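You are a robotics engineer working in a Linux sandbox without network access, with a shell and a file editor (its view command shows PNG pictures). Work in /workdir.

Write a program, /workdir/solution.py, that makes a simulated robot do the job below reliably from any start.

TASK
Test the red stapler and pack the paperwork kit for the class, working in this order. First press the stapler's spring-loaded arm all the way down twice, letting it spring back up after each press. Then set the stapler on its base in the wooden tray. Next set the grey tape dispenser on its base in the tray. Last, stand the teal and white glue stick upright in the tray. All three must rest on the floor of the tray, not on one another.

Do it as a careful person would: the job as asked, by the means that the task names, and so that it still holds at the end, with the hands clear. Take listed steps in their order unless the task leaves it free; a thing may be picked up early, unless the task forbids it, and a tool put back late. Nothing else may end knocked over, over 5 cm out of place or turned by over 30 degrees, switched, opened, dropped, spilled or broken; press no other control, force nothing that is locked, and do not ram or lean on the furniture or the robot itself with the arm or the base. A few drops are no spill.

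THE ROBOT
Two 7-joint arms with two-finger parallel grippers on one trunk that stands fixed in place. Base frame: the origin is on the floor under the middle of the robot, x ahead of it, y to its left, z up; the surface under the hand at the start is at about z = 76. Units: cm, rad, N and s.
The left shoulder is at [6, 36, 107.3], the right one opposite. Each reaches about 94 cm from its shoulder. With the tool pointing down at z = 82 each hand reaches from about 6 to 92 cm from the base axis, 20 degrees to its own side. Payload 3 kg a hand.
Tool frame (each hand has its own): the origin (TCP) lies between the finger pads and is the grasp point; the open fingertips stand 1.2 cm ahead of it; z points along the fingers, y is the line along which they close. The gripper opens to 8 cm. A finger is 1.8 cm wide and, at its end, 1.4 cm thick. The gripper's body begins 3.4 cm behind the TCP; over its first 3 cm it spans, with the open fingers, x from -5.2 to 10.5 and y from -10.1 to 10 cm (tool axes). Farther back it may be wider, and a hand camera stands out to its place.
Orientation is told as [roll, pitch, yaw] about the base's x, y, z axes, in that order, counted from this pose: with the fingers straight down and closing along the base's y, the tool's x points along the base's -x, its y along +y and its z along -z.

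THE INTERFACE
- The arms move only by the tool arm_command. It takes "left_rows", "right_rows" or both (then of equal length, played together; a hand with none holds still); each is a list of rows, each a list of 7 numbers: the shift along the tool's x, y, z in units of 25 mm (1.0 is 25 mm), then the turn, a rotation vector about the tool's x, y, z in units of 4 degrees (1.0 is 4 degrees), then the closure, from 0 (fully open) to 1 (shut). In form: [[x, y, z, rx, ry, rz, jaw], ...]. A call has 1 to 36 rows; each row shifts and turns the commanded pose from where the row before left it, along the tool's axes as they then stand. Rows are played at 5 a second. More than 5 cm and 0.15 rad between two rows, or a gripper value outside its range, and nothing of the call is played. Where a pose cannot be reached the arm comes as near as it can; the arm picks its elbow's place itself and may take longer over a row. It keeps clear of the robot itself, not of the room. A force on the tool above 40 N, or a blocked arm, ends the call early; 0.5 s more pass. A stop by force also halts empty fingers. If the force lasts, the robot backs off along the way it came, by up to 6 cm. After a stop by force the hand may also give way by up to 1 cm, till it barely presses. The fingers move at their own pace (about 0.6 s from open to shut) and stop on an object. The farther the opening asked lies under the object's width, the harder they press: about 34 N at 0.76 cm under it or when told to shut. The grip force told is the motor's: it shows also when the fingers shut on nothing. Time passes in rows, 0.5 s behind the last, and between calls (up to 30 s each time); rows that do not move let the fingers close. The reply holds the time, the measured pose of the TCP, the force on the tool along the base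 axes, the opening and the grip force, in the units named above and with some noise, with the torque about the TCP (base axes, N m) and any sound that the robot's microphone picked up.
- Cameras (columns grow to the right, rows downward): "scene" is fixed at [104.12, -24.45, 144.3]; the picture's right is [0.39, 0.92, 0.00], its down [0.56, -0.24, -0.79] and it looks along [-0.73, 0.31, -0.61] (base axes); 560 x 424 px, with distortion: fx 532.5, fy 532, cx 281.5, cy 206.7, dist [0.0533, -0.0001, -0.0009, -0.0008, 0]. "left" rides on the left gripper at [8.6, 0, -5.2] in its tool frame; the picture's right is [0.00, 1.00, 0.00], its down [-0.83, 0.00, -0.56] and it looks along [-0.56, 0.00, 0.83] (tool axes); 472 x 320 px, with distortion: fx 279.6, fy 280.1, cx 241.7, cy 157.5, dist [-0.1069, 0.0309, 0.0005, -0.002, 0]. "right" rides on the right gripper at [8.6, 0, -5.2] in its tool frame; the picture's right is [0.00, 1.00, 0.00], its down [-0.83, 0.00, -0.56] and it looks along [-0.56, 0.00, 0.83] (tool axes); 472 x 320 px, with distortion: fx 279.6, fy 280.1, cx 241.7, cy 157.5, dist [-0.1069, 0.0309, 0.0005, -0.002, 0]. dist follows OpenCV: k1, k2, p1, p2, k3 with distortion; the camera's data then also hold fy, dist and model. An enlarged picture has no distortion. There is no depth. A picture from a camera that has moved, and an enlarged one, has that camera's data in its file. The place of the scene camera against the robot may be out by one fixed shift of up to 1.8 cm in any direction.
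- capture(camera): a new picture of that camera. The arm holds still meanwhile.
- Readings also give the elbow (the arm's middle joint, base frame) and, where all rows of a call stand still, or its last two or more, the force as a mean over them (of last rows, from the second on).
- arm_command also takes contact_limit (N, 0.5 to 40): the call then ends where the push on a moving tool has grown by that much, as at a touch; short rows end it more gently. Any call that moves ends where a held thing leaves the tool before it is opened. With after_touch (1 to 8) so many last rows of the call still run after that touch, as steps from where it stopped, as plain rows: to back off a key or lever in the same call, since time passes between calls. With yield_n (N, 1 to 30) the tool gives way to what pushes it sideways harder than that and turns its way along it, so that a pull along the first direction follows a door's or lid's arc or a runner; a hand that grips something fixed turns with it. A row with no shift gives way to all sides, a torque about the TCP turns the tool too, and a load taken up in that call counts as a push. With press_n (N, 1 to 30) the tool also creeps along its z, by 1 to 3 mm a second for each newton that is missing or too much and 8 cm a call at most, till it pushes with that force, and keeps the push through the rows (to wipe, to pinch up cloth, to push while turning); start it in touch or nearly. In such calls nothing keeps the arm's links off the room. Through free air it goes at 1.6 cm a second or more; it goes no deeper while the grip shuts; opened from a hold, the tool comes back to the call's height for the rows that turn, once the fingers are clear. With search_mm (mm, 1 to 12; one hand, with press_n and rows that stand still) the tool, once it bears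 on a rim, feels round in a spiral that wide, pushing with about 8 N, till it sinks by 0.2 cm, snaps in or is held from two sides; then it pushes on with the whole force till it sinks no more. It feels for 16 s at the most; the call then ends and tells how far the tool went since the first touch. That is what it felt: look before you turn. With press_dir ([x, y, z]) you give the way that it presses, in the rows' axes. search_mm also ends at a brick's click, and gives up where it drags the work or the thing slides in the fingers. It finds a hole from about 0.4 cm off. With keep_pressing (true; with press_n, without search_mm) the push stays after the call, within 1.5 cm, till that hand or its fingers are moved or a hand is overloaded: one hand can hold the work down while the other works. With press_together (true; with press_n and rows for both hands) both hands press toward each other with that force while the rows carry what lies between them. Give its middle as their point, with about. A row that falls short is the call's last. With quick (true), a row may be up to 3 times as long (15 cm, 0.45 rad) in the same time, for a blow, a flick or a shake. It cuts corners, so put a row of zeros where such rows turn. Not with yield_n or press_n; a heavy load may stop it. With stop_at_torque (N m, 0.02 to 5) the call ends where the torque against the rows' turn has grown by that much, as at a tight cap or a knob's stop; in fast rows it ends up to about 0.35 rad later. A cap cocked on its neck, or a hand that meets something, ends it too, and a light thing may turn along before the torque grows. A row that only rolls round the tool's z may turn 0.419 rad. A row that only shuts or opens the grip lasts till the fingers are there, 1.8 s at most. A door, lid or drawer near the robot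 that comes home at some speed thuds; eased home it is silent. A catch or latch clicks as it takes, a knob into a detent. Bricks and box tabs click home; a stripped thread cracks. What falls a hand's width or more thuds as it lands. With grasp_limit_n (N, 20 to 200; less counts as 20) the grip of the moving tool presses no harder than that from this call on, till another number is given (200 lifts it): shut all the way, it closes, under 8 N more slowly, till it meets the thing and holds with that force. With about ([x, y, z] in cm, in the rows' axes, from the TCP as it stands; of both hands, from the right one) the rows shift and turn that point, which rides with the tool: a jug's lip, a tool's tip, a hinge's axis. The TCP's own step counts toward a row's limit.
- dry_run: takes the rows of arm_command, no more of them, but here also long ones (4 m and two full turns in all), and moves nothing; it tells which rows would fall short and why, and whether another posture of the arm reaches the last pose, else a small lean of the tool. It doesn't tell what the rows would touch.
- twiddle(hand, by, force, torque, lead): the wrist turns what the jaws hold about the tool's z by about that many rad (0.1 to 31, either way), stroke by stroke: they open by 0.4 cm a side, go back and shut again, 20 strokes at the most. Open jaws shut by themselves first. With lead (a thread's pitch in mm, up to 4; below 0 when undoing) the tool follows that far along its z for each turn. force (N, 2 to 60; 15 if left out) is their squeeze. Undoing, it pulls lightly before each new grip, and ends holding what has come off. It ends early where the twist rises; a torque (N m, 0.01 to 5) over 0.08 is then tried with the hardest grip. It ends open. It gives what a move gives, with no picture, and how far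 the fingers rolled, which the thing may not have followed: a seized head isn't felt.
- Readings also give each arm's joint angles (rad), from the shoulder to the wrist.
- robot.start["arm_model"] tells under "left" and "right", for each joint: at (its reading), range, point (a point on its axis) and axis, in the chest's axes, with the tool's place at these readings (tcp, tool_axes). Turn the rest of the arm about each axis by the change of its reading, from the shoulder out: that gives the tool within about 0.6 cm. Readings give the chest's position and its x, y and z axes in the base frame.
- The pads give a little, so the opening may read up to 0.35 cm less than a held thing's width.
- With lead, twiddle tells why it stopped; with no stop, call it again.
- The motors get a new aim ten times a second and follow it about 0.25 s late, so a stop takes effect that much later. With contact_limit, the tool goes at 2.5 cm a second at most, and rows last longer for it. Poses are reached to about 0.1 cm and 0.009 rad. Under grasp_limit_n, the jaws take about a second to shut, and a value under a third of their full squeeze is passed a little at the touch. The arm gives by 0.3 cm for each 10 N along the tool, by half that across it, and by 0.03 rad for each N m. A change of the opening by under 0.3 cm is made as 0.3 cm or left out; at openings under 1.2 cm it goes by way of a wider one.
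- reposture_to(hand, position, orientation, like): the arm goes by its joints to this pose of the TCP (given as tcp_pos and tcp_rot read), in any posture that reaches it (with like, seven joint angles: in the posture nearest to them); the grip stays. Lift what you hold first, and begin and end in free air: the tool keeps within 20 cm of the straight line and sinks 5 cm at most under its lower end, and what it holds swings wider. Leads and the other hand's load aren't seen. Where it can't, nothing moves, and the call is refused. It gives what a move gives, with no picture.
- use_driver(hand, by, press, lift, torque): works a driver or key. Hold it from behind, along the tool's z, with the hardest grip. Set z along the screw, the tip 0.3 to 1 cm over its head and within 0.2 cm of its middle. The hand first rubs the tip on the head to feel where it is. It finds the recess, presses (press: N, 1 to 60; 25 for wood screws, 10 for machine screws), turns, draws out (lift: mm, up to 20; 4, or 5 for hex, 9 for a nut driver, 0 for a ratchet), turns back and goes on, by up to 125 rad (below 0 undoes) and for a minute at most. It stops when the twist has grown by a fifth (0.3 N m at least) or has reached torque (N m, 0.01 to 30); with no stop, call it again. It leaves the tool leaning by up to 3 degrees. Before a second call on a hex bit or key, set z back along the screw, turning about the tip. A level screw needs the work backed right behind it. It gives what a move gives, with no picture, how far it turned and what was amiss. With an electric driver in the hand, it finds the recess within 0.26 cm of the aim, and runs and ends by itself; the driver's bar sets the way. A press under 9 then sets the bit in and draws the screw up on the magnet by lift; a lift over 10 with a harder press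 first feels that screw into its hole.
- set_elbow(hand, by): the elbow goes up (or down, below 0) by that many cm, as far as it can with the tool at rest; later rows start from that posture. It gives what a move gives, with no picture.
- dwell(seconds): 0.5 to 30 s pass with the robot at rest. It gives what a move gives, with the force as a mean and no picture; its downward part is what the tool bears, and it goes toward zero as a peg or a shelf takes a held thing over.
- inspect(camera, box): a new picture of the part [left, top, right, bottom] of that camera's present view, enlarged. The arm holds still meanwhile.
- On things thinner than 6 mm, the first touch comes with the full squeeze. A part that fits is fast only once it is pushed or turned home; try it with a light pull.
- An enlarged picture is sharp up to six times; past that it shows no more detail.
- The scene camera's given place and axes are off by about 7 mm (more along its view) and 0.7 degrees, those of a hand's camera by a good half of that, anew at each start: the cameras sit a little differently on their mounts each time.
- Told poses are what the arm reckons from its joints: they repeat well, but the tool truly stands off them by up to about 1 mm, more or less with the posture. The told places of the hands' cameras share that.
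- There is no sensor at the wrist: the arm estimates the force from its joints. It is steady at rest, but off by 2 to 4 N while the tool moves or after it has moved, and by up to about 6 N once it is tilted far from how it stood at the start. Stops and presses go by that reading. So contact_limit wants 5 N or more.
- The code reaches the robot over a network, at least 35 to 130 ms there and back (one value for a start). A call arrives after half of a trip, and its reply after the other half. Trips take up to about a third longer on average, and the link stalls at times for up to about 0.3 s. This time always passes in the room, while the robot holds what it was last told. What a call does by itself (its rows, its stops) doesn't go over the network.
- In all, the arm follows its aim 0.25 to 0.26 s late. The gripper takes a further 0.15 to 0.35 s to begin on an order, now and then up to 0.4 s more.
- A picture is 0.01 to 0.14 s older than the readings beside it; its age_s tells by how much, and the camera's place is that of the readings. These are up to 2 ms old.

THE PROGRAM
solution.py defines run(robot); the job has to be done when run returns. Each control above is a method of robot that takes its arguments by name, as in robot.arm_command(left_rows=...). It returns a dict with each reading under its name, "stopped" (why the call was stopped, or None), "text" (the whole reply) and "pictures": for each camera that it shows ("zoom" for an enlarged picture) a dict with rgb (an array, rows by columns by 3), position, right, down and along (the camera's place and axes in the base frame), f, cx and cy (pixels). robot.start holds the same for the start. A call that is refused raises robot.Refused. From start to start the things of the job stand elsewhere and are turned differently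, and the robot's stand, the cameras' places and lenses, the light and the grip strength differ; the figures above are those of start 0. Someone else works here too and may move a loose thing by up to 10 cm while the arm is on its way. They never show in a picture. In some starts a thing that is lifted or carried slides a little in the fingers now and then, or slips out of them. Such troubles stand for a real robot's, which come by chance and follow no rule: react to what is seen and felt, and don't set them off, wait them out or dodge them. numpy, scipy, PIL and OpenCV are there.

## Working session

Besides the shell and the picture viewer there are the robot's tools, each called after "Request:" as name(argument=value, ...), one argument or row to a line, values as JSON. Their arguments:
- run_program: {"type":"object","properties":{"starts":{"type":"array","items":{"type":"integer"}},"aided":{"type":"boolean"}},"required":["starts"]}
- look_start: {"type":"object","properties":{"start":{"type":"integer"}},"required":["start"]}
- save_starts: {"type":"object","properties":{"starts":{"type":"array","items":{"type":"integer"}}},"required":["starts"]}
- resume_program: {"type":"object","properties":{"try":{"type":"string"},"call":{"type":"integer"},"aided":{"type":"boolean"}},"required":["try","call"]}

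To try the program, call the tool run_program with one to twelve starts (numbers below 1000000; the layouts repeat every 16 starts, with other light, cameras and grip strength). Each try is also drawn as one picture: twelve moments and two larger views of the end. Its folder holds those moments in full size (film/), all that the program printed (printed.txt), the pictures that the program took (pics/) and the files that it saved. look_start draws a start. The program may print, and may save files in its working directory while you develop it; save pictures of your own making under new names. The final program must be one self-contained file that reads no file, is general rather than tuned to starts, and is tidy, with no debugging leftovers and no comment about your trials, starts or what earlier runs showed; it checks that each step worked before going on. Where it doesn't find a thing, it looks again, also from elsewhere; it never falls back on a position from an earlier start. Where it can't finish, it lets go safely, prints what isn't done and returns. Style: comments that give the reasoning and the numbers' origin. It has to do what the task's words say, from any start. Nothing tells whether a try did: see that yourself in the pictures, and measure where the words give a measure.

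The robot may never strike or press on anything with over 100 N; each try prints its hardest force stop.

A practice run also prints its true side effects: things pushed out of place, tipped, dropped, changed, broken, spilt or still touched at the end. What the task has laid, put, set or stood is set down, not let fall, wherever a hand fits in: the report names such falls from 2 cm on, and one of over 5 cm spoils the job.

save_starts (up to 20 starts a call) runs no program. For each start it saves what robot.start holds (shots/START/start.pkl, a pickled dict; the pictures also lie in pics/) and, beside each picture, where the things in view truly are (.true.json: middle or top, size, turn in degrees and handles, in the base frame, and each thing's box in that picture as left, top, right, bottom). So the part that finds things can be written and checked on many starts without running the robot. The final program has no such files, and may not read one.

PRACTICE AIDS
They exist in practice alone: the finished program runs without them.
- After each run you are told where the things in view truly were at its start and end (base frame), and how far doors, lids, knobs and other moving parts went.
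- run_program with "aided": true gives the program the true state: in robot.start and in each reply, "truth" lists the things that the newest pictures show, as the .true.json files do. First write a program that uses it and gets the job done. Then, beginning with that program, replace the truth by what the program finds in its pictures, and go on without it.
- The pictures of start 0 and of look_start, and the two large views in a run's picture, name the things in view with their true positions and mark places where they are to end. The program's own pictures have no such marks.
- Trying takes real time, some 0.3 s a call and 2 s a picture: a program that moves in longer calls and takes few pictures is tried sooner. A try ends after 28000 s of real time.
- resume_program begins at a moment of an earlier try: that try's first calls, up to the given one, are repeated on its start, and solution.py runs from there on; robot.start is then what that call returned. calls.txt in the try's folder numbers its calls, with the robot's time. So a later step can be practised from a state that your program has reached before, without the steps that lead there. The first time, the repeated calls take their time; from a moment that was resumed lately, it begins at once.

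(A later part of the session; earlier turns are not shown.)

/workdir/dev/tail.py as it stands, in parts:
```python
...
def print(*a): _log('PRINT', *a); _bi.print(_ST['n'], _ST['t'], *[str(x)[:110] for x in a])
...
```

```bash
cd /workdir && cmp solution.py old/clean_v3.py && echo same && wc -l solution.py && python3 -c "import ast;ast.parse(open('solution.py').read());print('parses')" && grep -nE "open\(|pickle|truth|imwrite|np\.save|np\.load|TODO|debug|DEBUG" solution.py; grep -niE "start [0-9]|trial|earlier run|runs showed|practice" solution.py; ls runs | tail -4
```

```text
same
1317 solution.py
parses
036_start245
036_start246
036_start247
037_start245
```

```bash
cd /workdir && sed -n 1,420p solution.py
```

```text
"""Test the red stapler, then pack it, the tape dispenser and the glue stick into the wooden tray.

Each thing is found in the hand cameras' pictures by fitting the outline of its coloured part to that
colour's edges. Every step is looked at or felt before the next one begins. A step that went wrong
raises a Setback; the things are then looked for again and the step is planned anew.

Lengths are in cm and angles in rad, in the base frame unless said otherwise.
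"""
import contextlib
import copy
import itertools
import math
from collections import namedtuple
from dataclasses import dataclass

import cv2
import numpy as np
from scipy.optimize import least_squares
from scipy.spatial.transform import Rotation

# ---------------------------------------------------------------- geometry

TABLE = 76.0                                # height of the work top, from the robot's description
UP = np.array([0.0, 0.0, 1.0])
Pose = namedtuple("Pose", "p R")


def turn(vector):
    return cv2.Rodrigues(np.asarray(vector, float))[0]


def wrap(angle):
    return (angle + math.pi) % (2 * math.pi) - math.pi


def apply(pose, points):
    return pose.p + np.asarray(points, float) @ pose.R.T


def compose(a, b):
    return Pose(apply(a, b.p), a.R @ b.R)


def inverse(pose):
    return Pose(-pose.p @ pose.R, pose.R.T)


def standing(x, y, yaw, z=TABLE):
    return Pose(np.array([x, y, z], float), turn([0, 0, yaw]))


def heading(pose):
    return math.atan2(pose.R[1, 0], pose.R[0, 0])


def tilt(pose):
    return math.acos(np.clip(pose.R[2, 2], -1, 1))


def box(xs, ys, zs):
    return np.array(list(itertools.product(xs, ys, zs)), float)


def circle(radius, count=20):
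    angles = (np.arange(count) + 0.5) * 2 * math.pi / count
    return radius * np.c_[np.cos(angles), np.sin(angles)]


def extrude(profile, ys):
    return np.array([[x, y, z] for x, z in profile for y in ys])


def finger(opening, side):
    """One finger in the tool frame: 1.8 by 1.4 cm at its end, twice as thick where it joins the body."""
    tip = box((-0.9, 0.9), (opening / 2, opening / 2 + 1.4), (1.2,))
    root = box((-1.1, 1.1), (opening / 2, opening / 2 + 2.8), (-3.4,))
    return np.vstack([tip, root]) * [1, side, 1]


# ---------------------------------------------------------------- the things
# The numbers here are the things' own dimensions; where they stand is found anew each time. A thing's frame
# has its origin in the middle of its foot, z up and x along its length.


@dataclass(eq=False)
class Thing:
    name: str
    size: tuple                             # length, width and height of the box that holds it
    colour: str
    coloured: list                          # convex parts that have this colour
    plain: list = ()                        # convex parts that may hide it
    grip: tuple = ()                        # where the TCP takes it
    width: float = 0.0                      # the opening of the fingers that hold it there

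    def corners(self):
        length, width, height = self.size
        return box((-length / 2, length / 2), (-width / 2, width / 2), (0, height))


# The stapler's red cover as rounded cross-sections (x, half width, underside, top), nose first. Its
# underside is arched, so it takes two convex parts. It is gripped over its middle, where it balances.
COVER = [[[x, side * across * half, low + up * (high - low)]
          for across, up in ((0.85, 0), (1, 0.25), (1, 0.65), (0.65, 0.93), (0, 1)) for side in (-1, 1)]
         for x, half, low, high in ((-6.75, 0.8, 4.5, 5.55), (-6.3, 1.45, 4.45, 5.75), (-5.5, 1.7, 4.3, 5.8),
                                    (-2.5, 1.8, 4.15, 5.8), (0.5, 1.75, 3.65, 5.6), (3.5, 1.75, 3.25, 4.95),
                                    (6.75, 1.65, 2.5, 4.25), (7.15, 0.9, 2.9, 3.95))]
STAPLER = Thing("stapler", (15.0, 3.8, 6.0), "red", [np.vstack(COVER[:4]), np.vstack(COVER[3:])],
                grip=(0.0, 0.0, 4.0), width=3.55)
HINGE = np.array([5.9, 0.0, 2.4])           # the arm turns about this point ...
STROKE = math.radians(9)                    # ... by this much, which lays it level,
PRESS_AT, PRESSED_TOP = -4.5, 4.45          # and the cover near the nose then stands this high

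# The dispenser is as grey as the cloth, so it is told by its yellow roll and the strip that runs to the
# cutter. Its side walls are gripped near the heavy roll, as low as the gripper's body allows.
WALL = [(-4.0, 0.0), (-4.0, 3.1), (2.8, 4.9), (7.0, 3.3), (7.4, 0.0)]
AXLE = np.array([2.8, 4.0])
DISPENSER = Thing("tape dispenser", (15.0, 5.8, 7.2), "tape",
                  [extrude(AXLE + circle(3.05, 32), (-1.05, 1.05)), extrude([(-6.6, 5.55), (2.3, 7.0)], (-1.05, 1.05))],
                  [extrude(profile, side * np.array(ys)) for side in (-1, 1)
                   for profile, ys in ((WALL, (1.7, 2.8)), (AXLE + circle(1.4, 12), (1.05, 2.1)))],
                  grip=(1.2, 0.0, 4.15), width=5.8)

# The glue stick is told by its teal cap and gripped 2.4 cm under its top, which leaves 1 cm to the body.
CAP, BARREL = (np.array([[x, y, z] for radius, z in rings for x, y in circle(radius)])
               for rings in (((1.17, 5.85), (1.17, 9.3), (1.0, 9.6)), ((1.13, 0.0), (1.13, 5.85))))
GLUE = Thing("glue stick", (2.4, 2.4, 9.7), "teal", [CAP], [BARREL], grip=(0.0, 0.0, 7.3), width=2.4)
LYING = Pose((TABLE + 1.17) * UP, turn([0, math.pi / 2, 0]))        # fallen over, with the cap toward x

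TRAY = Thing("tray", (24.0, 17.0, 2.8), "wood",
             [np.array([[*(corner + np.sign(corner) * [x - 1.2, y - 1.2]), z]
                        for x, y, z in ((12.0, 8.55, 2.5), (11.9, 8.4, 0.1)) for corner in circle(1.2, 16)])])
BOARD = 0.6                                 # thickness of the tray's floor and walls
FLOOR = TABLE + BOARD
INSIDE = np.array(TRAY.size[:2]) / 2 - BOARD
KIT = (STAPLER, DISPENSER, GLUE)


def displacement(thing, a, b):
    """How far the thing's farthest point lies between two poses; a glue stick's spin doesn't count."""
    points = np.outer((0, thing.size[2]), UP) if thing is GLUE else thing.corners()
    return np.linalg.norm(apply(a, points) - apply(b, points), axis=1).max()


def is_lying(pose):
    return tilt(pose) > 0.7


def within_walls(points, tray, slack):
    return (abs(apply(inverse(tray), points)[..., :2]) < INSIDE + slack).all()


def pressed_down(pose):
    """The pose in which the stapler's cover would show with the arm all the way down."""
    swing = turn([0, -STROKE, 0])
    return compose(pose, Pose(HINGE - swing @ HINGE, swing))


# ---------------------------------------------------------------- pictures
# Colours are told in the plane (log R/G, log G/B), where shade and exposure drop out. For each: its hue
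# and the half width of its hue range (degrees), and how far from grey it counts in full.
COLOURS = {"red": (3, 14, 0.75), "tape": (82, 16, 0.3), "wood": (50, 15, 0.42), "teal": (182, 16, 0.42)}
UNCALIBRATED = (np.zeros(6), np.zeros(2))


class View:
    """A hand camera's picture, freed of its lens distortion, with the place it was taken from."""

    def __init__(self, picture, hand, tool, opening):
        self.hand, self.tool, self.opening = hand, tool, opening
        rgb = np.ascontiguousarray(picture["rgb"])
        lens = np.array([[picture["f"], 0, picture["cx"]],
                         [0, picture.get("fy", picture["f"]), picture["cy"]], [0, 0, 1]])
        margin = 16                         # straightening pushes the corners out by about this many pixels
        self.lens = lens + [[0, 0, margin], [0, 0, margin], [0, 0, 0]]
        self.size = (rgb.shape[1] + 2 * margin, rgb.shape[0] + 2 * margin)
        distortion = np.array(picture.get("dist", [0.0] * 5), float)
        u, v = cv2.initUndistortRectifyMap(lens, distortion, None, self.lens, self.size, cv2.CV_32FC1)
        self.rgb = cv2.remap(rgb, u, v, cv2.INTER_LINEAR, borderMode=cv2.BORDER_REPLICATE).astype(np.float32)
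        self.inside = ((u >= 0) & (u <= rgb.shape[1] - 1) & (v >= 0) & (v <= rgb.shape[0] - 1)).astype(np.uint8)
        axes = np.array([picture[key] for key in ("right", "down", "along")], float).T
        self.told = Pose(np.array(picture["position"], float), Rotation.from_matrix(axes).as_matrix())
        smooth = cv2.GaussianBlur(self.rgb, (0, 0), 0.8)
        # The 8 keeps the grain of black pixels from looking colourful. The second term undoes the
        # camera's soft clipping near white, which would turn the hue.
        level = np.log(smooth + 8) - np.log(1 - (np.minimum(smooth, 250) / 256) ** 5) / 5
        self.chroma = level[..., :2] - level[..., 1:]
        # Sunlight and glints wash colours out, so less is asked of pixels near white.
        self.washed = np.interp(smooth.min(2), (70, 190), (1.0, 0.45))
        white = np.maximum(cv2.blur(self.rgb, (5, 5)).max(axis=(0, 1)), 215)    # it drifts with the exposure
        self.glare = (self.rgb > 0.96 * white)[..., :2].all(2).astype(np.uint8)
        self.adjust(*UNCALIBRATED)

    def camera(self, mount):
        """Where the camera is if it sits off its told place by `mount`: a shift and a turn in its own axes."""
        return compose(self.told, Pose(mount[:3], turn(mount[3:])))

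    def adjust(self, mount, cast):
        """Takes in what is known of the camera: its mount, and the tint that it gives to grey."""
        self.position, self.axes = self.camera(mount)
        self.cast, self.maps = cast, {}
        self.valid = self.inside.copy()
        # With the mount still unknown, the fingers may show some 20 pixels off their place.
        for side in (-1, 1):
            self.hide(apply(self.tool, finger(self.opening, side)), 8 if mount.any() else 25)

    def hide(self, points, margin):
        corners = cv2.convexHull(np.clip(self.project(points), -5000, 5000).astype(np.float32)).astype(np.int32)
        cv2.fillPoly(self.valid, [corners], 0)
        cv2.polylines(self.valid, [corners], True, 0, 2 * margin)

    def without(self, solids):
        """The same view with what these solids cover left out."""
        view = copy.copy(self)
        view.valid = self.valid.copy()
        for points in solids:
            if ((points - self.position) @ self.axes[:, 2]).max() > 0:
                view.hide(points, 3)
        return view

    def colour(self, name):
        """For each pixel, from 0 to 1, how much it has that colour."""
        if name not in self.maps:
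            hue, spread, full = COLOURS[name]
            a, b = np.moveaxis(self.chroma - self.cast, 2, 0)
            c, s = math.cos(math.radians(hue)), math.sin(math.radians(hue))
            tint, off = np.maximum(a * c + b * s, 0), abs(b * c - a * s)
            gate = 0.5 + (tint * math.tan(math.radians(spread)) + 0.01 - off) / (0.14 * tint + 0.01)
            amount = 1.4 * tint / (full * self.washed) - 0.4
            self.maps[name] = (np.clip(gate, 0, 1) * np.clip(amount, 0, 1)).astype(np.float32)
        return self.maps[name]

    def project(self, points, camera=None):
        position, axes = camera or (self.position, self.axes)
        q = (points - position) @ axes
        return q[..., :2] / np.maximum(q[..., 2:], 0.3) * np.diag(self.lens)[:2] + self.lens[:2, 2]

    def on_table(self, pixels, camera):
        rays = np.c_[pixels, np.ones(len(pixels))] @ np.linalg.inv(self.lens).T @ camera.R.T
        return camera.p + rays * ((TABLE - camera.p[2]) / rays[:, 2:])

    def from_above(self, image, z, corner, shape, cell):
        """The image laid on the level plane z (columns along x from `corner`, rows along y), and what is seen."""
        plane = np.array([[cell, 0, corner[0]], [0, cell, corner[1]], [0, 0, z]]) - np.outer(self.position, UP)
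        warp = self.lens @ self.axes.T @ plane
        flags = cv2.INTER_LINEAR | cv2.WARP_INVERSE_MAP
        seen = cv2.warpPerspective(self.valid.astype(np.float32), warp, shape, flags=flags) > 0.99
        seen &= warp[2, 0] * np.arange(shape[0]) + warp[2, 1] * np.arange(shape[1])[:, None] + warp[2, 2] > 1
        return cv2.warpPerspective(image, warp, shape, flags=flags), seen


def sample(image, pixels):
    pixels = pixels.astype(np.float32)
    return cv2.remap(image, pixels[..., 0], pixels[..., 1], cv2.INTER_LINEAR)


def vertex(before, peak, after):
    """Where the parabola through three samples has its top, in samples from the middle one."""
    return np.clip(0.5 * (after - before) / np.maximum(2 * peak - before - after, 1e-9), -0.5, 0.5)


# ---------------------------------------------------------------- the cameras' errors
# The told place of a hand camera is off by some 4 mm and 0.4 degrees, too much for a dispenser that has
# 1.1 cm of room between the fingers. The error follows from two facts: a spot on the table is the same
# spot in every view, and the fingers are where the tool is.

PAD_CORNER = np.array([0.9, 0.97, -0.43])   # where a dark pad meets its white finger, from the pad's middle


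def table_matches(views):
    """Patches of the table top that two views both show, as (view, pixels, other view, its pixels)."""
    corner, cell, shape = np.array([35.0, -55.0]), 0.15, (470, 730)
    half, reach = 10, 14                    # in cells: a patch is 3 cm wide and is sought 2 cm around
    far = half + reach
    flat = []
    for view in views:
        grey, seen = view.from_above(np.log(view.rgb.mean(2) + 12), TABLE, corner, shape, cell)
        detail = cv2.GaussianBlur(grey, (0, 0), 1.0) - cv2.GaussianBlur(grey, (0, 0), 4.0)
        seen = cv2.erode(seen.astype(np.uint8), np.ones((2 * half + 9,) * 2, np.uint8), borderValue=0)
        seen[:far] = seen[-far:] = seen[:, :far] = seen[:, -far:] = 0
        flat.append((detail, seen))
    matches = []
    for i, j in itertools.combinations(range(len(views)), 2):
        (a, seen_a), (b, seen_b) = flat[i], flat[j]
        spots = cv2.goodFeaturesToTrack(a, 150, 0.001, 9, mask=seen_a & seen_b, blockSize=9)
        pairs = []
        for x, y in ([] if spots is None else spots.reshape(-1, 2).astype(int)):
            score = cv2.matchTemplate(b[y - far:y + far + 1, x - far:x + far + 1],
                                      a[y - half:y + half + 1, x - half:x + half + 1], cv2.TM_CCOEFF_NORMED)
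            _, best, _, (u, v) = cv2.minMaxLoc(score)
            if best > 0.7 and 0 < u < 2 * reach and 0 < v < 2 * reach:
                du, dv = vertex(*score[v, u - 1:u + 2]), vertex(*score[v - 1:v + 2, u])
                pairs.append([[x, y], [x + u - reach + du, y + v - reach + dv]])
        if pairs:
            points = np.dstack([corner + cell * np.array(pairs), np.full((len(pairs), 2), TABLE)])
            matches.append((views[i], views[i].project(points[:, 0]), views[j], views[j].project(points[:, 1])))
    return matches


def pad_corners(views):
    """Where one hand's camera shows the corner of each pad, as (view, point, pixel)."""
    view, cell = views[0], 0.03
    # The fingers stand still in the picture, so the mean of the views blurs only what is behind them.
    level = np.mean([np.log(each.rgb.mean(2) + 8) for each in views], axis=0).astype(np.float32)
    # The pattern is a step from dark to bright along the two edges that meet there: one upright, one slanted.
    out, down = np.meshgrid(*[np.arange(-50, 51) * cell] * 2)
    slant = (down + out) / math.sqrt(2)
    pattern = (np.sign(out) * (abs(out) < 0.2) * (down < -0.1) * (down > -1.35)
               + np.sign(slant.round(6)) * (abs(slant) < 0.2) * (down - out > 0.15) * (down - out < 1.5))
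    out, down = np.meshgrid(*[np.arange(-90, 91) * cell] * 2)
    found = []
    for side in (-1, 1):
        corner = (PAD_CORNER + [0, view.opening / 2, 0]) * [1, side, 1]
        pixels = view.project(apply(view.tool, corner + np.dstack([0 * out, side * out, -down])))
        face = sample(level, np.clip(pixels, 0, np.array(view.size) - 1))
        score = cv2.matchTemplate(face, (pattern - pattern.mean()).astype(np.float32), cv2.TM_CCORR)
        _, best, _, (u, v) = cv2.minMaxLoc(score / (pattern > 0).sum())
        if best > 0.4:                      # white against black gives about 1
            found.append((view, apply(view.tool, corner), pixels[v + 50, u + 50]))
    return found


def colour_cast(views):
    """The tint that light and camera give to grey: that of the cloth, which covers most of the table."""
    corner, cell, shape = np.array([45.0, -40.0]), 1.0, (35, 80)                # the table right before the robot
    layers = [view.from_above(np.dstack([view.chroma, view.rgb.max(2)]), TABLE, corner, shape, cell) for view in views]
    samples = np.vstack([layer[seen & (layer[..., 2] < 245), :2] for layer, seen in layers])    # not the clipped
    cast = np.median(samples, axis=0)
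    for share in (80, 60, 50, 40):          # ever fewer of the nearest samples lead to the densest cluster
        distance = np.linalg.norm(samples - cast, axis=1)
        cast = np.median(samples[distance <= np.percentile(distance, share)], axis=0)
    return cast


def calibrate(views):
    """The mount and colour cast of each hand's camera, from views of the table taken with the fingers open."""
    own = {hand: [view for view in views if view.hand == hand] for hand in ("left", "right")}
    matches, corners = table_matches(views), pad_corners(own["left"]) + pad_corners(own["right"])
    spread = np.tile([0.3] * 3 + [0.006] * 3, 2)        # the stated errors, for each axis

    def mounts(x):
        return dict(zip(own, (x * spread).reshape(2, 6)))

    def gaps(x):
        mount = mounts(x)
        table = [a.on_table(in_a, a.camera(mount[a.hand])) - b.on_table(in_b, b.camera(mount[b.hand]))
                 for a, in_a, b, in_b in matches]
        pads = [(view.project(point, view.camera(mount[view.hand])) - pixel) * 0.03     # cm per pixel there
                for view, point, pixel in corners]
        return np.vstack([gap[:, :2] for gap in table] + pads + [np.zeros((0, 2))])

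    x = np.zeros(12)
    noise = np.full((len(gaps(x)), 1), 0.3)
    noise[len(noise) - len(corners):] = 0.025
    # The shrinking scale weeds out patches that lie above or below the table, and shadows that have moved.
    for scale in (1.0, 0.6, 0.4, 0.25, 0.15, 0.1, 0.1, 0.1):
        weight = 1 / (1 + (gaps(x) ** 2).sum(1, keepdims=True) / scale ** 2) / noise
        x = least_squares(lambda y: np.r_[(gaps(y) * weight).ravel(), y], x, max_nfev=3).x
    return {hand: (mount, colour_cast(own[hand])) for hand, mount in mounts(x).items()}


# ---------------------------------------------------------------- finding the things

# For points on a thing's outline: the way each must move to go outward in the picture, how far off the
# colour's edge is, how sharp that edge is, how much colour lies beyond, the size of a pixel there, and
# the share of the whole outline that the point stands for.
Edges = namedtuple("Edges", "points pull gap strength spill pixel share")
Sighting = namedtuple("Sighting", "score shown pose")
NOTHING = Sighting(0.0, 0.0, None)

# The ways in which a fit may move a thing, as rows of shift and turn, each as large as is to be expected.
FREE = np.diag([2.0, 2.0, 1.5, 0.25, 0.25, 0.3])
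SLIDING = FREE[[0, 1, 5]]
SLIDE = 1.0                                 # a thing may slide this far in the fingers unseen


def hull(view, points):
    """The corners of a convex part's outline in a view, as 3-D points in order."""
    return points[cv2.convexHull(view.project(points).astype(np.float32), returnPoints=False).ravel()]


def silhouette(view, thing, pose):
    """The pixels in which the thing's colour should show: its parts painted from far to near."""
    mask = np.zeros(view.valid.shape, np.uint8)
    parts = [(apply(pose, part), 1) for part in thing.coloured] + [(apply(pose, part), 0) for part in thing.plain]
    for points, value in sorted(parts, key=lambda part: -np.linalg.norm(part[0].mean(0) - view.position)):
        corners = np.clip(view.project(hull(view, points)), -5000, 5000)
        cv2.fillConvexPoly(mask, (corners * 16).round().astype(np.int32), value, cv2.LINE_8, 4)
    return mask


def outline(view, parts, pose):
    """Points at most 4 mm apart round the parts, and the outward normal of each in the picture."""
    points, normals = [], []
    for part in parts:
        corners = hull(view, apply(pose, part))
        sides = np.roll(corners, -1, 0) - corners
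        pixels = view.project(corners)
        steps = np.roll(pixels, -1, 0) - pixels
        lengths = np.linalg.norm(sides, axis=1) + 1e-9
        ends = np.cumsum(lengths)
        at = np.arange(0, ends[-1], min(0.4, ends[-1] / 80))
        k = np.searchsorted(ends, at)
        points.append(corners[k] + sides[k] * (1 - (ends[k] - at) / lengths[k])[:, None])
        normals.append(np.c_[steps[k, 1], -steps[k, 0]] / (np.linalg.norm(steps[k], axis=1, keepdims=True) + 1e-9))
    return np.vstack(points), np.vstack(normals)


def view_edges(view, thing, pose, reach):
    """Seeks the colour's edge within `reach` cm to either side of each visible point of the outline."""
    points, normals = outline(view, thing.coloured, pose)
    at = view.project(points)
    across = at[:, None] + normals[:, None] * np.array([[-2.0], [2.0]])
    inner, outer = sample(silhouette(view, thing, pose), across).T
    covered = (inner == outer) & (sample(view.inside, across).min(1) > 0)       # by another of its parts

    pixel = np.maximum((points - view.position) @ view.axes[:, 2], 1.0) / view.lens[0, 0]
    step = np.maximum(reach / pixel / 8, 0.6)
    line = at[:, None] + (normals * step[:, None])[:, None] * np.arange(-12, 13)[:, None]
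    value, valid = sample(view.colour(thing.colour), line), sample(view.valid, line)
    windows = np.lib.stride_tricks.sliding_window_view
```

```bash
cd /workdir && sed -n 420,860p solution.py
```

```text
    windows = np.lib.stride_tricks.sliding_window_view
    usable = windows(valid, 7, axis=1).min(2)
    drop = windows(value, 7, axis=1) @ np.array([0.2, 0.4, 0.4, 0.0, -0.4, -0.4, -0.2]) * usable
    k = 1 + np.argmax(drop[:, 1:-1] * (1 - 0.4 * np.linspace(-1, 1, 17) ** 2), axis=1)    # near edges first
    before, peak, after = (drop[np.arange(len(k)), k + shift] for shift in (-1, 0, 1))

    slant = ((at - view.lens[:2, 2]) / view.lens[0, 0] * normals).sum(1)
    found = Edges(points, np.c_[normals, -slant] @ view.axes.T, (k - 9 + vertex(before, peak, after)) * step * pixel,
                  np.clip((peak - 0.15) / 0.4, 0, 1), (value * valid)[:, -6:].mean(1), pixel,
                  np.full(len(k), 1 / max((~covered).sum(), 1)))
    telling = (inner > outer) & (usable[:, 9] > 0)
    if thing is DISPENSER:                  # in the sun, the pale tape glares white
        telling &= (sample(view.glare, line[:, 4:11]).max(1) == 0) | (value[:, 4:11].min(1) > 0.3)
    if thing is TRAY:                       # the room's floor has its colour and shows behind the robot's side
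        telling &= (found.spill < 0.5) | (found.pull[:, 0] > -0.3)
    return Edges(*(column[telling] for column in found))


def edges(views, thing, pose, reach):
    return Edges(*map(np.concatenate, zip(*(view_edges(view, thing, pose, reach) for view in views))))


def judge(views, thing, pose):
    """How well the views bear the pose out (1 is perfect), and how many whole outlines' worth they show."""
    found = edges(views, thing, pose, 0.8)
    if len(found.gap) < 8:
        return Sighting(0.0, 0.0, pose)
    value = found.strength * np.exp(-0.5 * (found.gap / np.hypot(0.2, 1.8 * found.pixel)) ** 2)
    if thing is not TRAY:
        value -= found.spill
    weight = 1 / np.maximum(found.pixel, 0.05)
    # The short ends must count as much as the long sides, or a thing shifted lengthwise would pass.
    side = np.round((np.arctan2(found.pull[:, 1], found.pull[:, 0]) - heading(pose)) / (math.pi / 2)) % 4
    sides = [np.average(value[side == k], weights=weight[side == k]) for k in range(4) if (side == k).sum() >= 4]
    inside = np.concatenate([view.colour(thing.colour)[silhouette(view, thing, pose) * view.valid > view.glare]
                             for view in views])
    filled = min(1.0, (inside > 0.3).sum() / max(0.8 * len(inside), 1))         # a fifth may be lost to glints
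    return Sighting(filled * min(np.average(value, weights=weight), np.mean(sides or [0.0])), found.share.sum(), pose)


def fit(views, thing, pose, freedom=SLIDING):
    """Moves the pose till the thing's outline lies on its colour's edges in all the views."""
    moved = np.zeros(len(freedom))
    for reach in (1.5, 1.5, 0.8, 0.8, 0.4, 0.4):
        found = edges(views, thing, pose, reach)
        rows = np.c_[found.pull, np.cross(found.points - pose.p, found.pull)] @ freedom.T
        noise = np.hypot(0.1, 1.5 * found.pixel)        # 1 mm in the shapes, 1.5 pixels in the pictures
        x = np.zeros(len(freedom))
        for soften in (3.0, 1.5, 1.0):
            miss = (found.gap - rows @ x) / (np.maximum(noise, reach / 4) * soften)
            weight = found.strength / (3 * noise * (1 + miss ** 2)) ** 2        # neighbours err together: 3
            x = np.linalg.solve(rows.T @ (rows * weight[:, None]) + np.eye(len(x)),
                                rows.T @ (found.gap * weight) - moved)
        moved += x
        pose = Pose(pose.p + x @ freedom[:, :3], turn(x @ freedom[:, 3:]) @ pose.R)
    return judge(views, thing, pose)


def guesses(views, thing, rest):
    """Rough poses for a thing that rests like `rest`: where a patch of its colour has its size, from above."""
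    points = apply(rest, np.vstack(thing.coloured))
    low, high = points.min(0), points.max(0)
    middle, (length, width, _) = (low + high) / 2, high - low
    corner, cell, shape = np.array([30.0, -75.0]), 0.5, (150, 300)              # all that the hands can reach
    layers = [view.from_above(view.colour(thing.colour), high[2] - 1.2, corner, shape, cell) for view in views]
    heat = sum(layer * seen for layer, seen in layers) / (sum(seen for _, seen in layers) + 0.3)
    radius = math.ceil((math.hypot(length, width) / 2 + 2) / cell)
    x, y = np.meshgrid(*[np.arange(-radius, radius + 1) * cell] * 2)
    is_round = abs(length - width) < 0.5
    yaws = np.radians([0] if is_round else range(0, 180, 10))
    scores = []
    for yaw in yaws:
        out = np.maximum(abs(x * math.cos(yaw) + y * math.sin(yaw)) - length / 2,
                         abs(y * math.cos(yaw) - x * math.sin(yaw)) - width / 2)
        patch, band = out <= 0, (out > 0.5) & (out < 2)
        scores.append(cv2.filter2D(heat, -1, patch / patch.sum() - band / band.sum(), borderType=cv2.BORDER_CONSTANT))
    best, which = np.max(scores, axis=0), np.argmax(scores, axis=0)
    for _ in range(4):
        _, score, _, (u, v) = cv2.minMaxLoc(best)
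        if score < 0.1:
            return
        cv2.circle(best, (u, v), round(max(4, 0.7 * width) / cell), 0, -1)
        for flip in (0,) if is_round or thing is TRAY else (0, math.pi):
            place = standing(*(corner + cell * np.array([u, v])), yaws[which[v, u]] + flip, 0.0)
            yield compose(place, Pose(rest.p - middle * [1, 1, 0], rest.R))


def barrel_contrast(views, pose):
    """How much brighter it is inside than outside the outline of the glue stick's white barrel."""
    steps = []
    for view in views:
        points, normals = outline(view, [BARREL], pose)
        across = view.project(points)[:, None] + normals[:, None] * np.array([[-3.0], [3.0]])
        inner, outer = sample(np.log(view.rgb.min(2) + 8), across).T
        steps += list(np.clip(inner - outer, -0.4, 0.4) * sample(view.valid, across).min(1))
    return np.mean(steps)


def merit(sighting):
    """A lookalike at the rim of one picture must not beat a thing that several pictures show."""
    return sighting.score * min(sighting.shown / 1.5, 1.0)


def supported(pose, tray):
    """The pose on the table, or raised onto the tray's floor if it lies within the walls."""
    return Pose(pose.p + BOARD * UP * within_walls(pose.p, tray, 0.0), pose.R)


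def locate(views, thing, poses):
    """The best sighting of a thing anywhere in the views, given the poses last known."""
    starts = list(guesses(views, thing, standing(0, 0, 0)))
    if thing in poses:
        starts.append(standing(*poses[thing].p[:2], heading(poses[thing])))
    if thing is TRAY:
        views = [view.without(points for points, _ in obstacles(poses, TRAY)) for view in views]
    else:
        starts = [supported(pose, poses[TRAY]) for pose in starts]
    sightings = sorted((fit(views, thing, pose) for pose in starts), key=merit, reverse=True)
    if thing is TRAY or thing not in poses or merit(sightings[0]) > 0.8:
        return sightings[0] if sightings else NOTHING
    return locate_fallen(views, thing, poses, sightings)


def locate_fallen(views, thing, poses, sightings):
    """A thing that has slipped may lie on its side or rest askew on the tray's rim, not far from where it fell."""
    if thing is GLUE:
        starts = [supported(pose, poses[TRAY]) for pose in guesses(views, thing, LYING)
                  if np.linalg.norm(pose.p - poses[thing].p) < 35]
        sightings = sorted(sightings + [fit(views, thing, pose) for pose in starts], key=merit, reverse=True)
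    best = sightings[0]
    starts = [Pose(each.pose.p + lift * UP, each.pose.R) for each in sightings[:3] for lift in (0.0, 1.8)]
    askew = max((fit(views, thing, fit(views, thing, pose, FREE).pose, FREE) for pose in starts), key=merit)
    # More freedom always fits a little better. It has to fit far better where there is nothing to lean on.
    margin = 0.1 if clearance(solids(thing, best.pose), obstacles(poses, thing)) < 0.3 else 0.25
    if merit(askew) > merit(best) + margin and displacement(thing, askew.pose, best.pose) > 1.2:
        best = askew
    if thing is GLUE and is_lying(best.pose):
        # The cap looks alike from both ends, so the barrel must tell which way round it lies.
        reverse = compose(best.pose, Pose((CAP[:, 2].min() + CAP[:, 2].max()) * UP, turn([math.pi, 0, 0])))
        best = best._replace(pose=max((best.pose, reverse), key=lambda pose: barrel_contrast(views, pose)))
    return best


def locate_held(view, thing, hold):
    """Where a held thing has slid to, or None if the view shows no clear slide from `hold` (in the tool frame)."""
    pose = compose(view.tool, hold)
    # Between the pads it can slide two ways and pivot, but hardly move across them. Only the stapler's long
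    # cover shows a pivot: the roll and the cap look the same either way.
    x, y, z = view.tool.R.T
    freedom = np.array([[*0.7 * x, 0, 0, 0], [*1.5 * z, 0, 0, 0], [*0.15 * y, 0, 0, 0],
                        [*0.12 * np.cross(y, pose.p - view.tool.p), *0.12 * y]])
    shifts = [(0.0, 0.0), (1.2, 0.0), (2.4, 0.0), (1.2, -0.25), (1.2, 0.25)]
    if thing is not STAPLER:
        freedom, shifts = freedom[:3], shifts[:3]
    starts = [compose(view.tool, compose(Pose(-slide * UP @ view.tool.R, turn([0, pivot, 0])), hold))
              for slide, pivot in shifts]
    sightings = [fit([view], thing, pose, 0.2 * freedom)] + [fit([view], thing, start, freedom) for start in starts]
    # One close view tells the depth poorly, so a slide must explain it clearly better than no slide does.
    best = max(sightings, key=lambda each: each.score - 0.15 * (displacement(thing, each.pose, pose) > SLIDE))
    return best.pose if best.score > 0.7 and displacement(thing, best.pose, pose) > SLIDE else None


# ---------------------------------------------------------------- the arms
# An aim is [x, y, z, yaw, pitch] of the TCP. The fingers always close along a level line; a pitch below
# zero leans them forward. The yaw is not wrapped, so that a straight way between two aims never winds
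# the wrist through its stop.

SIDES = {"left": 1, "right": -1}
TOOL_DOWN = np.diag([-1.0, 1.0, -1.0])      # the tool's axes with the fingers straight down
CAMERA, CAMERA_LOOKS = np.array([8.6, 0.0, -5.2]), np.array([-0.56, 0.0, 0.83])     # in the tool frame
OPEN = 8.0
TOUCH = 7.0                                 # N; the force reading wanders by up to 4 N while the arm moves


class Setback(Exception):
    """A step did not go as planned."""


def shoulder(hand):
    return np.array([6.0, 36.0 * SIDES[hand], 107.3])


def easy_yaw(hand, point):
    """The yaw in the middle of the wrist's range: 45 degrees inward of the arm's own bearing."""
    x, y = point[:2] - shoulder(hand)[:2]
    return math.atan2(y, x) - SIDES[hand] * math.pi / 4


def tool_pose(aim):
    return Pose(aim[:3], turn([0, 0, aim[3]]) @ turn([0, aim[4], 0]) @ TOOL_DOWN)


def aim_for(hand, pose):
    """The aim that comes nearest to a pose of the tool."""
    yaw, easy = math.atan2(-pose.R[0, 1], pose.R[1, 1]), easy_yaw(hand, pose.p)
    fingers = pose.R[:, 2] @ turn([0, 0, yaw])
    return np.r_[pose.p, easy + wrap(yaw - easy), math.atan2(-fingers[0], -fingers[2])]


def raised(aim, height):
    return aim + np.r_[height * UP, 0, 0]


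def backed(aim, back, aside=0.0):
    """The aim drawn back along the fingers, and shifted toward the camera's side."""
    return np.r_[apply(tool_pose(aim), [aside, 0, -back]), aim[3:]]


def effort(hand, aim):
    """Near 0 for an easy aim; grows toward the limits of the arm, and is endless beyond them."""
    # From the arm model: the wrist lies 20.7 cm behind the TCP and 8.8 cm toward the arm, it gets 71.9 cm
    # from the shoulder, and the last joint turns 2.87 rad either way.
    pose = tool_pose(aim)
    to_shoulder = (shoulder(hand) - pose.p) @ pose.R + [0, 0, 20.7]
    reach = math.hypot(math.hypot(*to_shoulder[:2]) - 8.8, to_shoulder[2])
    twist = abs(aim[3] - easy_yaw(hand, aim))
    if reach > 70.5 or twist > 2.6 or abs(aim[4]) > 1.25:       # leaning farther, the wrist would hit the table
        return math.inf
    across = max(0.0, -SIDES[hand] * aim[1]) / 40
    return (reach / 70.5) ** 2 + (reach / 70.5) ** 20 + (twist / 2.6) ** 4 + 2 * aim[4] ** 2 + across


class Arms:
    """Moves the hands by absolute aims, works the fingers and takes the pictures."""

    def __init__(self, robot):
        self.robot, self.readings = robot, dict(robot.start)
        self.closure = dict.fromkeys(SIDES, 0.0)
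        self.calibration = dict.fromkeys(SIDES, UNCALIBRATED)

    def call(self, control, **arguments):
        try:
            reply = getattr(self.robot, control)(**arguments)
        except self.robot.Refused as refusal:
            raise Setback(f"{control} was refused: {refusal}") from refusal
        self.readings.update({key: reply[key] for key in self.readings.keys() & reply.keys()})
        return reply

    def pose(self, hand):
        turned = Rotation.from_euler("xyz", self.readings[hand + "_tcp_rot"]).as_matrix()
        return Pose(np.array(self.readings[hand + "_tcp_pos"], float), turned @ TOOL_DOWN)

    def aim(self, hand):
        return aim_for(hand, self.pose(hand))

    def opening(self, hand):
        return self.readings[hand + "_width"]

    def still(self, hand, count=1):
        return [[0.0] * 6 + [self.closure[hand]]] * count

    def rows(self, hand, aims, step, swing):
        """Rows of at most `step` cm and `swing` rad that lead straight through the aims."""
        rows, pose, here = [], self.pose(hand), self.aim(hand)
        roll = Rotation.from_matrix(pose.R @ tool_pose(here).R.T).as_rotvec()   # any is taken out on the way
        for there in aims:
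            angle = np.linalg.norm(there[3:] - here[3:]) + np.linalg.norm(roll)
            count = max(1, math.ceil(max(np.linalg.norm(there[:3] - here[:3]) / step, angle / swing)))
            for share in np.linspace(0, 1, count + 1)[1:]:
                position, axes = tool_pose(here + share * (there - here))
                after = Pose(position, turn((1 - share) * roll) @ axes)
                change, pose = compose(inverse(pose), after), after
                rotation = Rotation.from_matrix(change.R).as_rotvec(degrees=True)
                rows.append(np.r_[change.p / 2.5, rotation / 4, self.closure[hand]].tolist())
            here, roll = there, np.zeros(3)
        return rows

    def play(self, rows, **options):
        """Plays each hand's rows, in calls of 36, and tells why they were stopped, if they were."""
        count = max(map(len, rows.values()))
        rows = {hand + "_rows": own + self.still(hand, count - len(own)) for hand, own in rows.items()}
        for first in range(0, count, 36):
            reply = self.call("arm_command", **{key: own[first:first + 36] for key, own in rows.items()}, **options)
            if reply["stopped"]:
                return reply["stopped"]
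        return None

    def go(self, hand, aims, step=3.5, swing=0.12):
        """Goes through free air, as near to the aims as the arm can."""
        stopped = self.play({hand: self.rows(hand, aims, step, swing)})
        if stopped:
            raise Setback(stopped)

    def move(self, hand, aim, step=3.5):
        """Goes right to the aim. A second go takes out what a load or an earlier push left over."""
        for _ in range(2):
            self.go(hand, [aim], step)
            miss = abs(self.aim(hand) - aim)
            if miss[:3].max() < 0.35 and miss[3:].max() < 0.03:
                return
        if miss[:3].max() > 1.0 or miss[3:].max() > 0.1:
            raise Setback(f"the {hand} hand fell short")

    def feel(self, hand, aim, step, **options):
        """Goes slowly toward the aim and tells whether it touched something on the way."""
        stopped = self.play({hand: self.rows(hand, [aim], step, 0.05)}, contact_limit=TOUCH, **options)
        if stopped and "left the tool" in stopped:
            raise Setback(stopped)
        return bool(stopped)

    def can_reach(self, hand, aims):
        reply = self.call("dry_run", **{hand + "_rows": self.rows(hand, aims, 20.0, 0.6)[:36]})
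        return not reply.get(f"{hand} hand would fall short")

    def set_fingers(self, hand, opening, **options):
        self.closure[hand] = float(np.clip(1 - opening / OPEN, 0, 1))
        self.play({hand: self.still(hand)}, **options)

    def look(self, hand):
        view = View(self.call("capture", camera=hand)["pictures"][hand], hand, self.pose(hand), self.opening(hand))
        view.adjust(*self.calibration[hand])
        return view


# ---------------------------------------------------------------- planning
# There are several ways to do each step: either hand, the camera toward either end, several places in
# the tray. The hand is 20 cm wide and reaches lower than the glue stick's top, so they are ranked by
# the room they leave as well as by the arm's effort.

BODY = box((-5.2, 10.5), (-10.1, 10.1), (-3.4, -12.0))      # the gripper's body in the tool frame
RELEASE = 1.1                               # the fingers open this much wider to let go
WALL_GAP = 1.2                              # room left to the tray's walls, four times the error of 3 mm
Route = namedtuple("Route", "cost way goal slot")


def solids(thing, pose):
    """The boxes that a thing fills, each as (corners, axes)."""
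    parts = [thing.corners()]
    if thing is TRAY:
        (x, y), heights = INSIDE, (0, TRAY.size[2])
        parts = [part * [side, side, 1] for side in (-1, 1) for part in (
            box((x, x + BOARD), (-y, y), heights), box((-x - BOARD, x + BOARD), (y, y + BOARD), heights))]
    return [(apply(pose, part), pose.R) for part in parts]


def hand_solids(aim, opening):
    pose = tool_pose(aim)
    return [(apply(pose, part), pose.R) for part in (BODY, finger(opening, -1), finger(opening, 1))]


def clearance(these, those):
    """The least gap between two sets of solids, measured along their own axes; below 0 they overlap."""
    least = math.inf
    for (a, a_axes), (b, b_axes) in itertools.product(these, those):
        axes = np.hstack([a_axes, b_axes])
        a, b = a @ axes, b @ axes
        least = min(least, np.maximum(a.min(0) - b.max(0), b.min(0) - a.max(0)).max())
    return least


def obstacles(poses, *but):
    return [solid for thing, pose in poses.items() if thing not in but for solid in solids(thing, pose)]


def crowding(these, poses, but):
    """The cost of the gaps to the table and the other things: none from 1.5 cm on, above any effort under 3 mm."""
    gaps = np.array([min(points[:, 2].min() for points, _ in these) - TABLE]
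                    + [clearance(these, solids(thing, pose)) for thing, pose in poses.items() if thing is not but])
    return (np.maximum(1.5 - gaps, 0) + 20 * np.maximum(0.3 - gaps, 0)).sum()


def aims_at(thing, pose, point):
    """All (hand, aim) with the TCP at this point of the thing and the fingers closing across it."""
    target = apply(pose, point)
    if thing is not GLUE:
        tools = [Pose(target, pose.R @ turn([0, 0, flip]) @ TOOL_DOWN) for flip in (0, math.pi)]
    elif not is_lying(pose):
        # It is round, so any yaw will do, and the hand may lean to reach a far one.
        tools = [tool_pose(np.r_[target, yaw, pitch])
                 for yaw in np.radians(range(0, 360, 30)) for pitch in (0, -0.25, 0.25, -0.5, 0.5)]
    else:
        # Standing it up takes a quarter turn, which must begin with as much lean as the hand's body allows:
        # 0.7 with the camera on top, 0.4 with the camera below. The TCP stays so high that the fingertips
        # clear the table by 5 mm. Where the cap is hemmed in, the stick can be moved by its foot first.
        yaw = math.atan2(pose.R[1, 2], pose.R[0, 2])
        leans = [(target, 0.7, 0.85), (target, 0.0, 0.55), (target, -0.4, 0.8), (apply(pose, 2.0 * UP), 0.0, 0.55)]
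        tools = [tool_pose(np.r_[spot + lift * UP, yaw + flip, pitch])
                 for flip in (0, math.pi) for spot, pitch, lift in leans]
    return [(hand, aim_for(hand, tool)) for hand in SIDES for tool in tools]


def gape(pose):
    """How wide the fingers open to take a thing. Down at the table, the less room they need the better."""
    return GLUE.width + 2.0 if is_lying(pose) else OPEN


def ranked(choices, poses, thing, opening):
    """(cost, hand, aim) for the choices within reach, best first."""
    costs = [(effort(hand, aim), hand, aim) for hand, aim in choices]
    return sorted(((cost + crowding(hand_solids(aim, opening), poses, thing), hand, aim)
                   for cost, hand, aim in costs if cost < math.inf), key=lambda choice: choice[0])


def slots(thing, poses):
    """Free places in the tray, as (cost, pose).

    The stapler and the dispenser go into two corners at one end, along the long walls. That leaves 3.6 cm
    between them for a finger, and a strip of 6.5 cm at the other end for the glue stick.
    """
    tray, around = poses[TRAY], obstacles(poses, thing)
    if thing is GLUE:
        spots = itertools.product((-8.3, -4.0, 0.0, 4.0, 8.3), (-4.0, -2.0, 0.0, 2.0, 4.0))
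    else:
        x, y = INSIDE - WALL_GAP - np.array(thing.size[:2]) / 2
        spots = itertools.product((-x, x), (-y, y))
    packed = [apply(inverse(tray), poses[other].p) for other in KIT[:KIT.index(thing)]]
    free = []
    for x, y in spots:
        slot = compose(tray, standing(x, y, 0.0, BOARD))
        gap = clearance(solids(thing, slot), around)
        if gap > 0.5:
            staggered = thing is DISPENSER and x * packed[0][0] < 0
            free.append((5.0 * staggered + (max(0.0, 2.5 - gap) if thing is GLUE else 0.0), slot))
    return sorted(free, key=lambda each: each[0])[:4]


def way_to(start, goal, thing, hold, poses):
    """Aims from above `start` to above `goal`, as low as may be, so that what slips doesn't fall far."""
    # The room over the rim is what a thing can slide and still be held: the glue stick's long cap allows more.
    foot = TABLE + TRAY.size[2] + (3.2 if thing is GLUE else 1.6)
    count = 3 + int(np.linalg.norm(goal[:2] - start[:2]) / 2.5 + abs(goal[3] - start[3]) / 0.2)
    way, around = np.linspace(start, goal, count), obstacles(poses, thing, TRAY)
    for aim in way:
        aim[2] += foot - apply(compose(tool_pose(aim), hold), thing.corners())[:, 2].min()
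        while (clearance(solids(thing, compose(tool_pose(aim), hold)), around) < 1.5
               or clearance(hand_solids(aim, thing.width), around) < 0.8):
            aim[2] += 1.0
    heights = np.pad(way[:, 2], 1, "edge")
    way[:, 2] = np.max([heights[:-2], heights[1:-1], heights[2:]], axis=0)      # climb early, come down late
    return way


def routes(hand, start, thing, hold, poses, places):
    """The ways to take a thing, held at `hold` in the tool frame, from the aim `start` to one of the places."""
    goals = []
    for (cost, slot), spin in itertools.product(places, np.radians(range(0, 360, 30 if thing is GLUE else 180))):
        tool = compose(compose(slot, standing(0, 0, spin, 0.0)), inverse(hold))
        goal = aim_for(hand, tool)
        cost += effort(hand, goal) + 0.2 * abs(goal[3] - start[3]) + 0.01 * np.linalg.norm(goal[:2] - start[:2])
        if cost < math.inf and abs(tool.R[2, 1]) < 0.25:            # the fingers must close along a level line
            goals.append((cost + crowding(hand_solids(goal, thing.width + RELEASE), poses, thing), goal))
```

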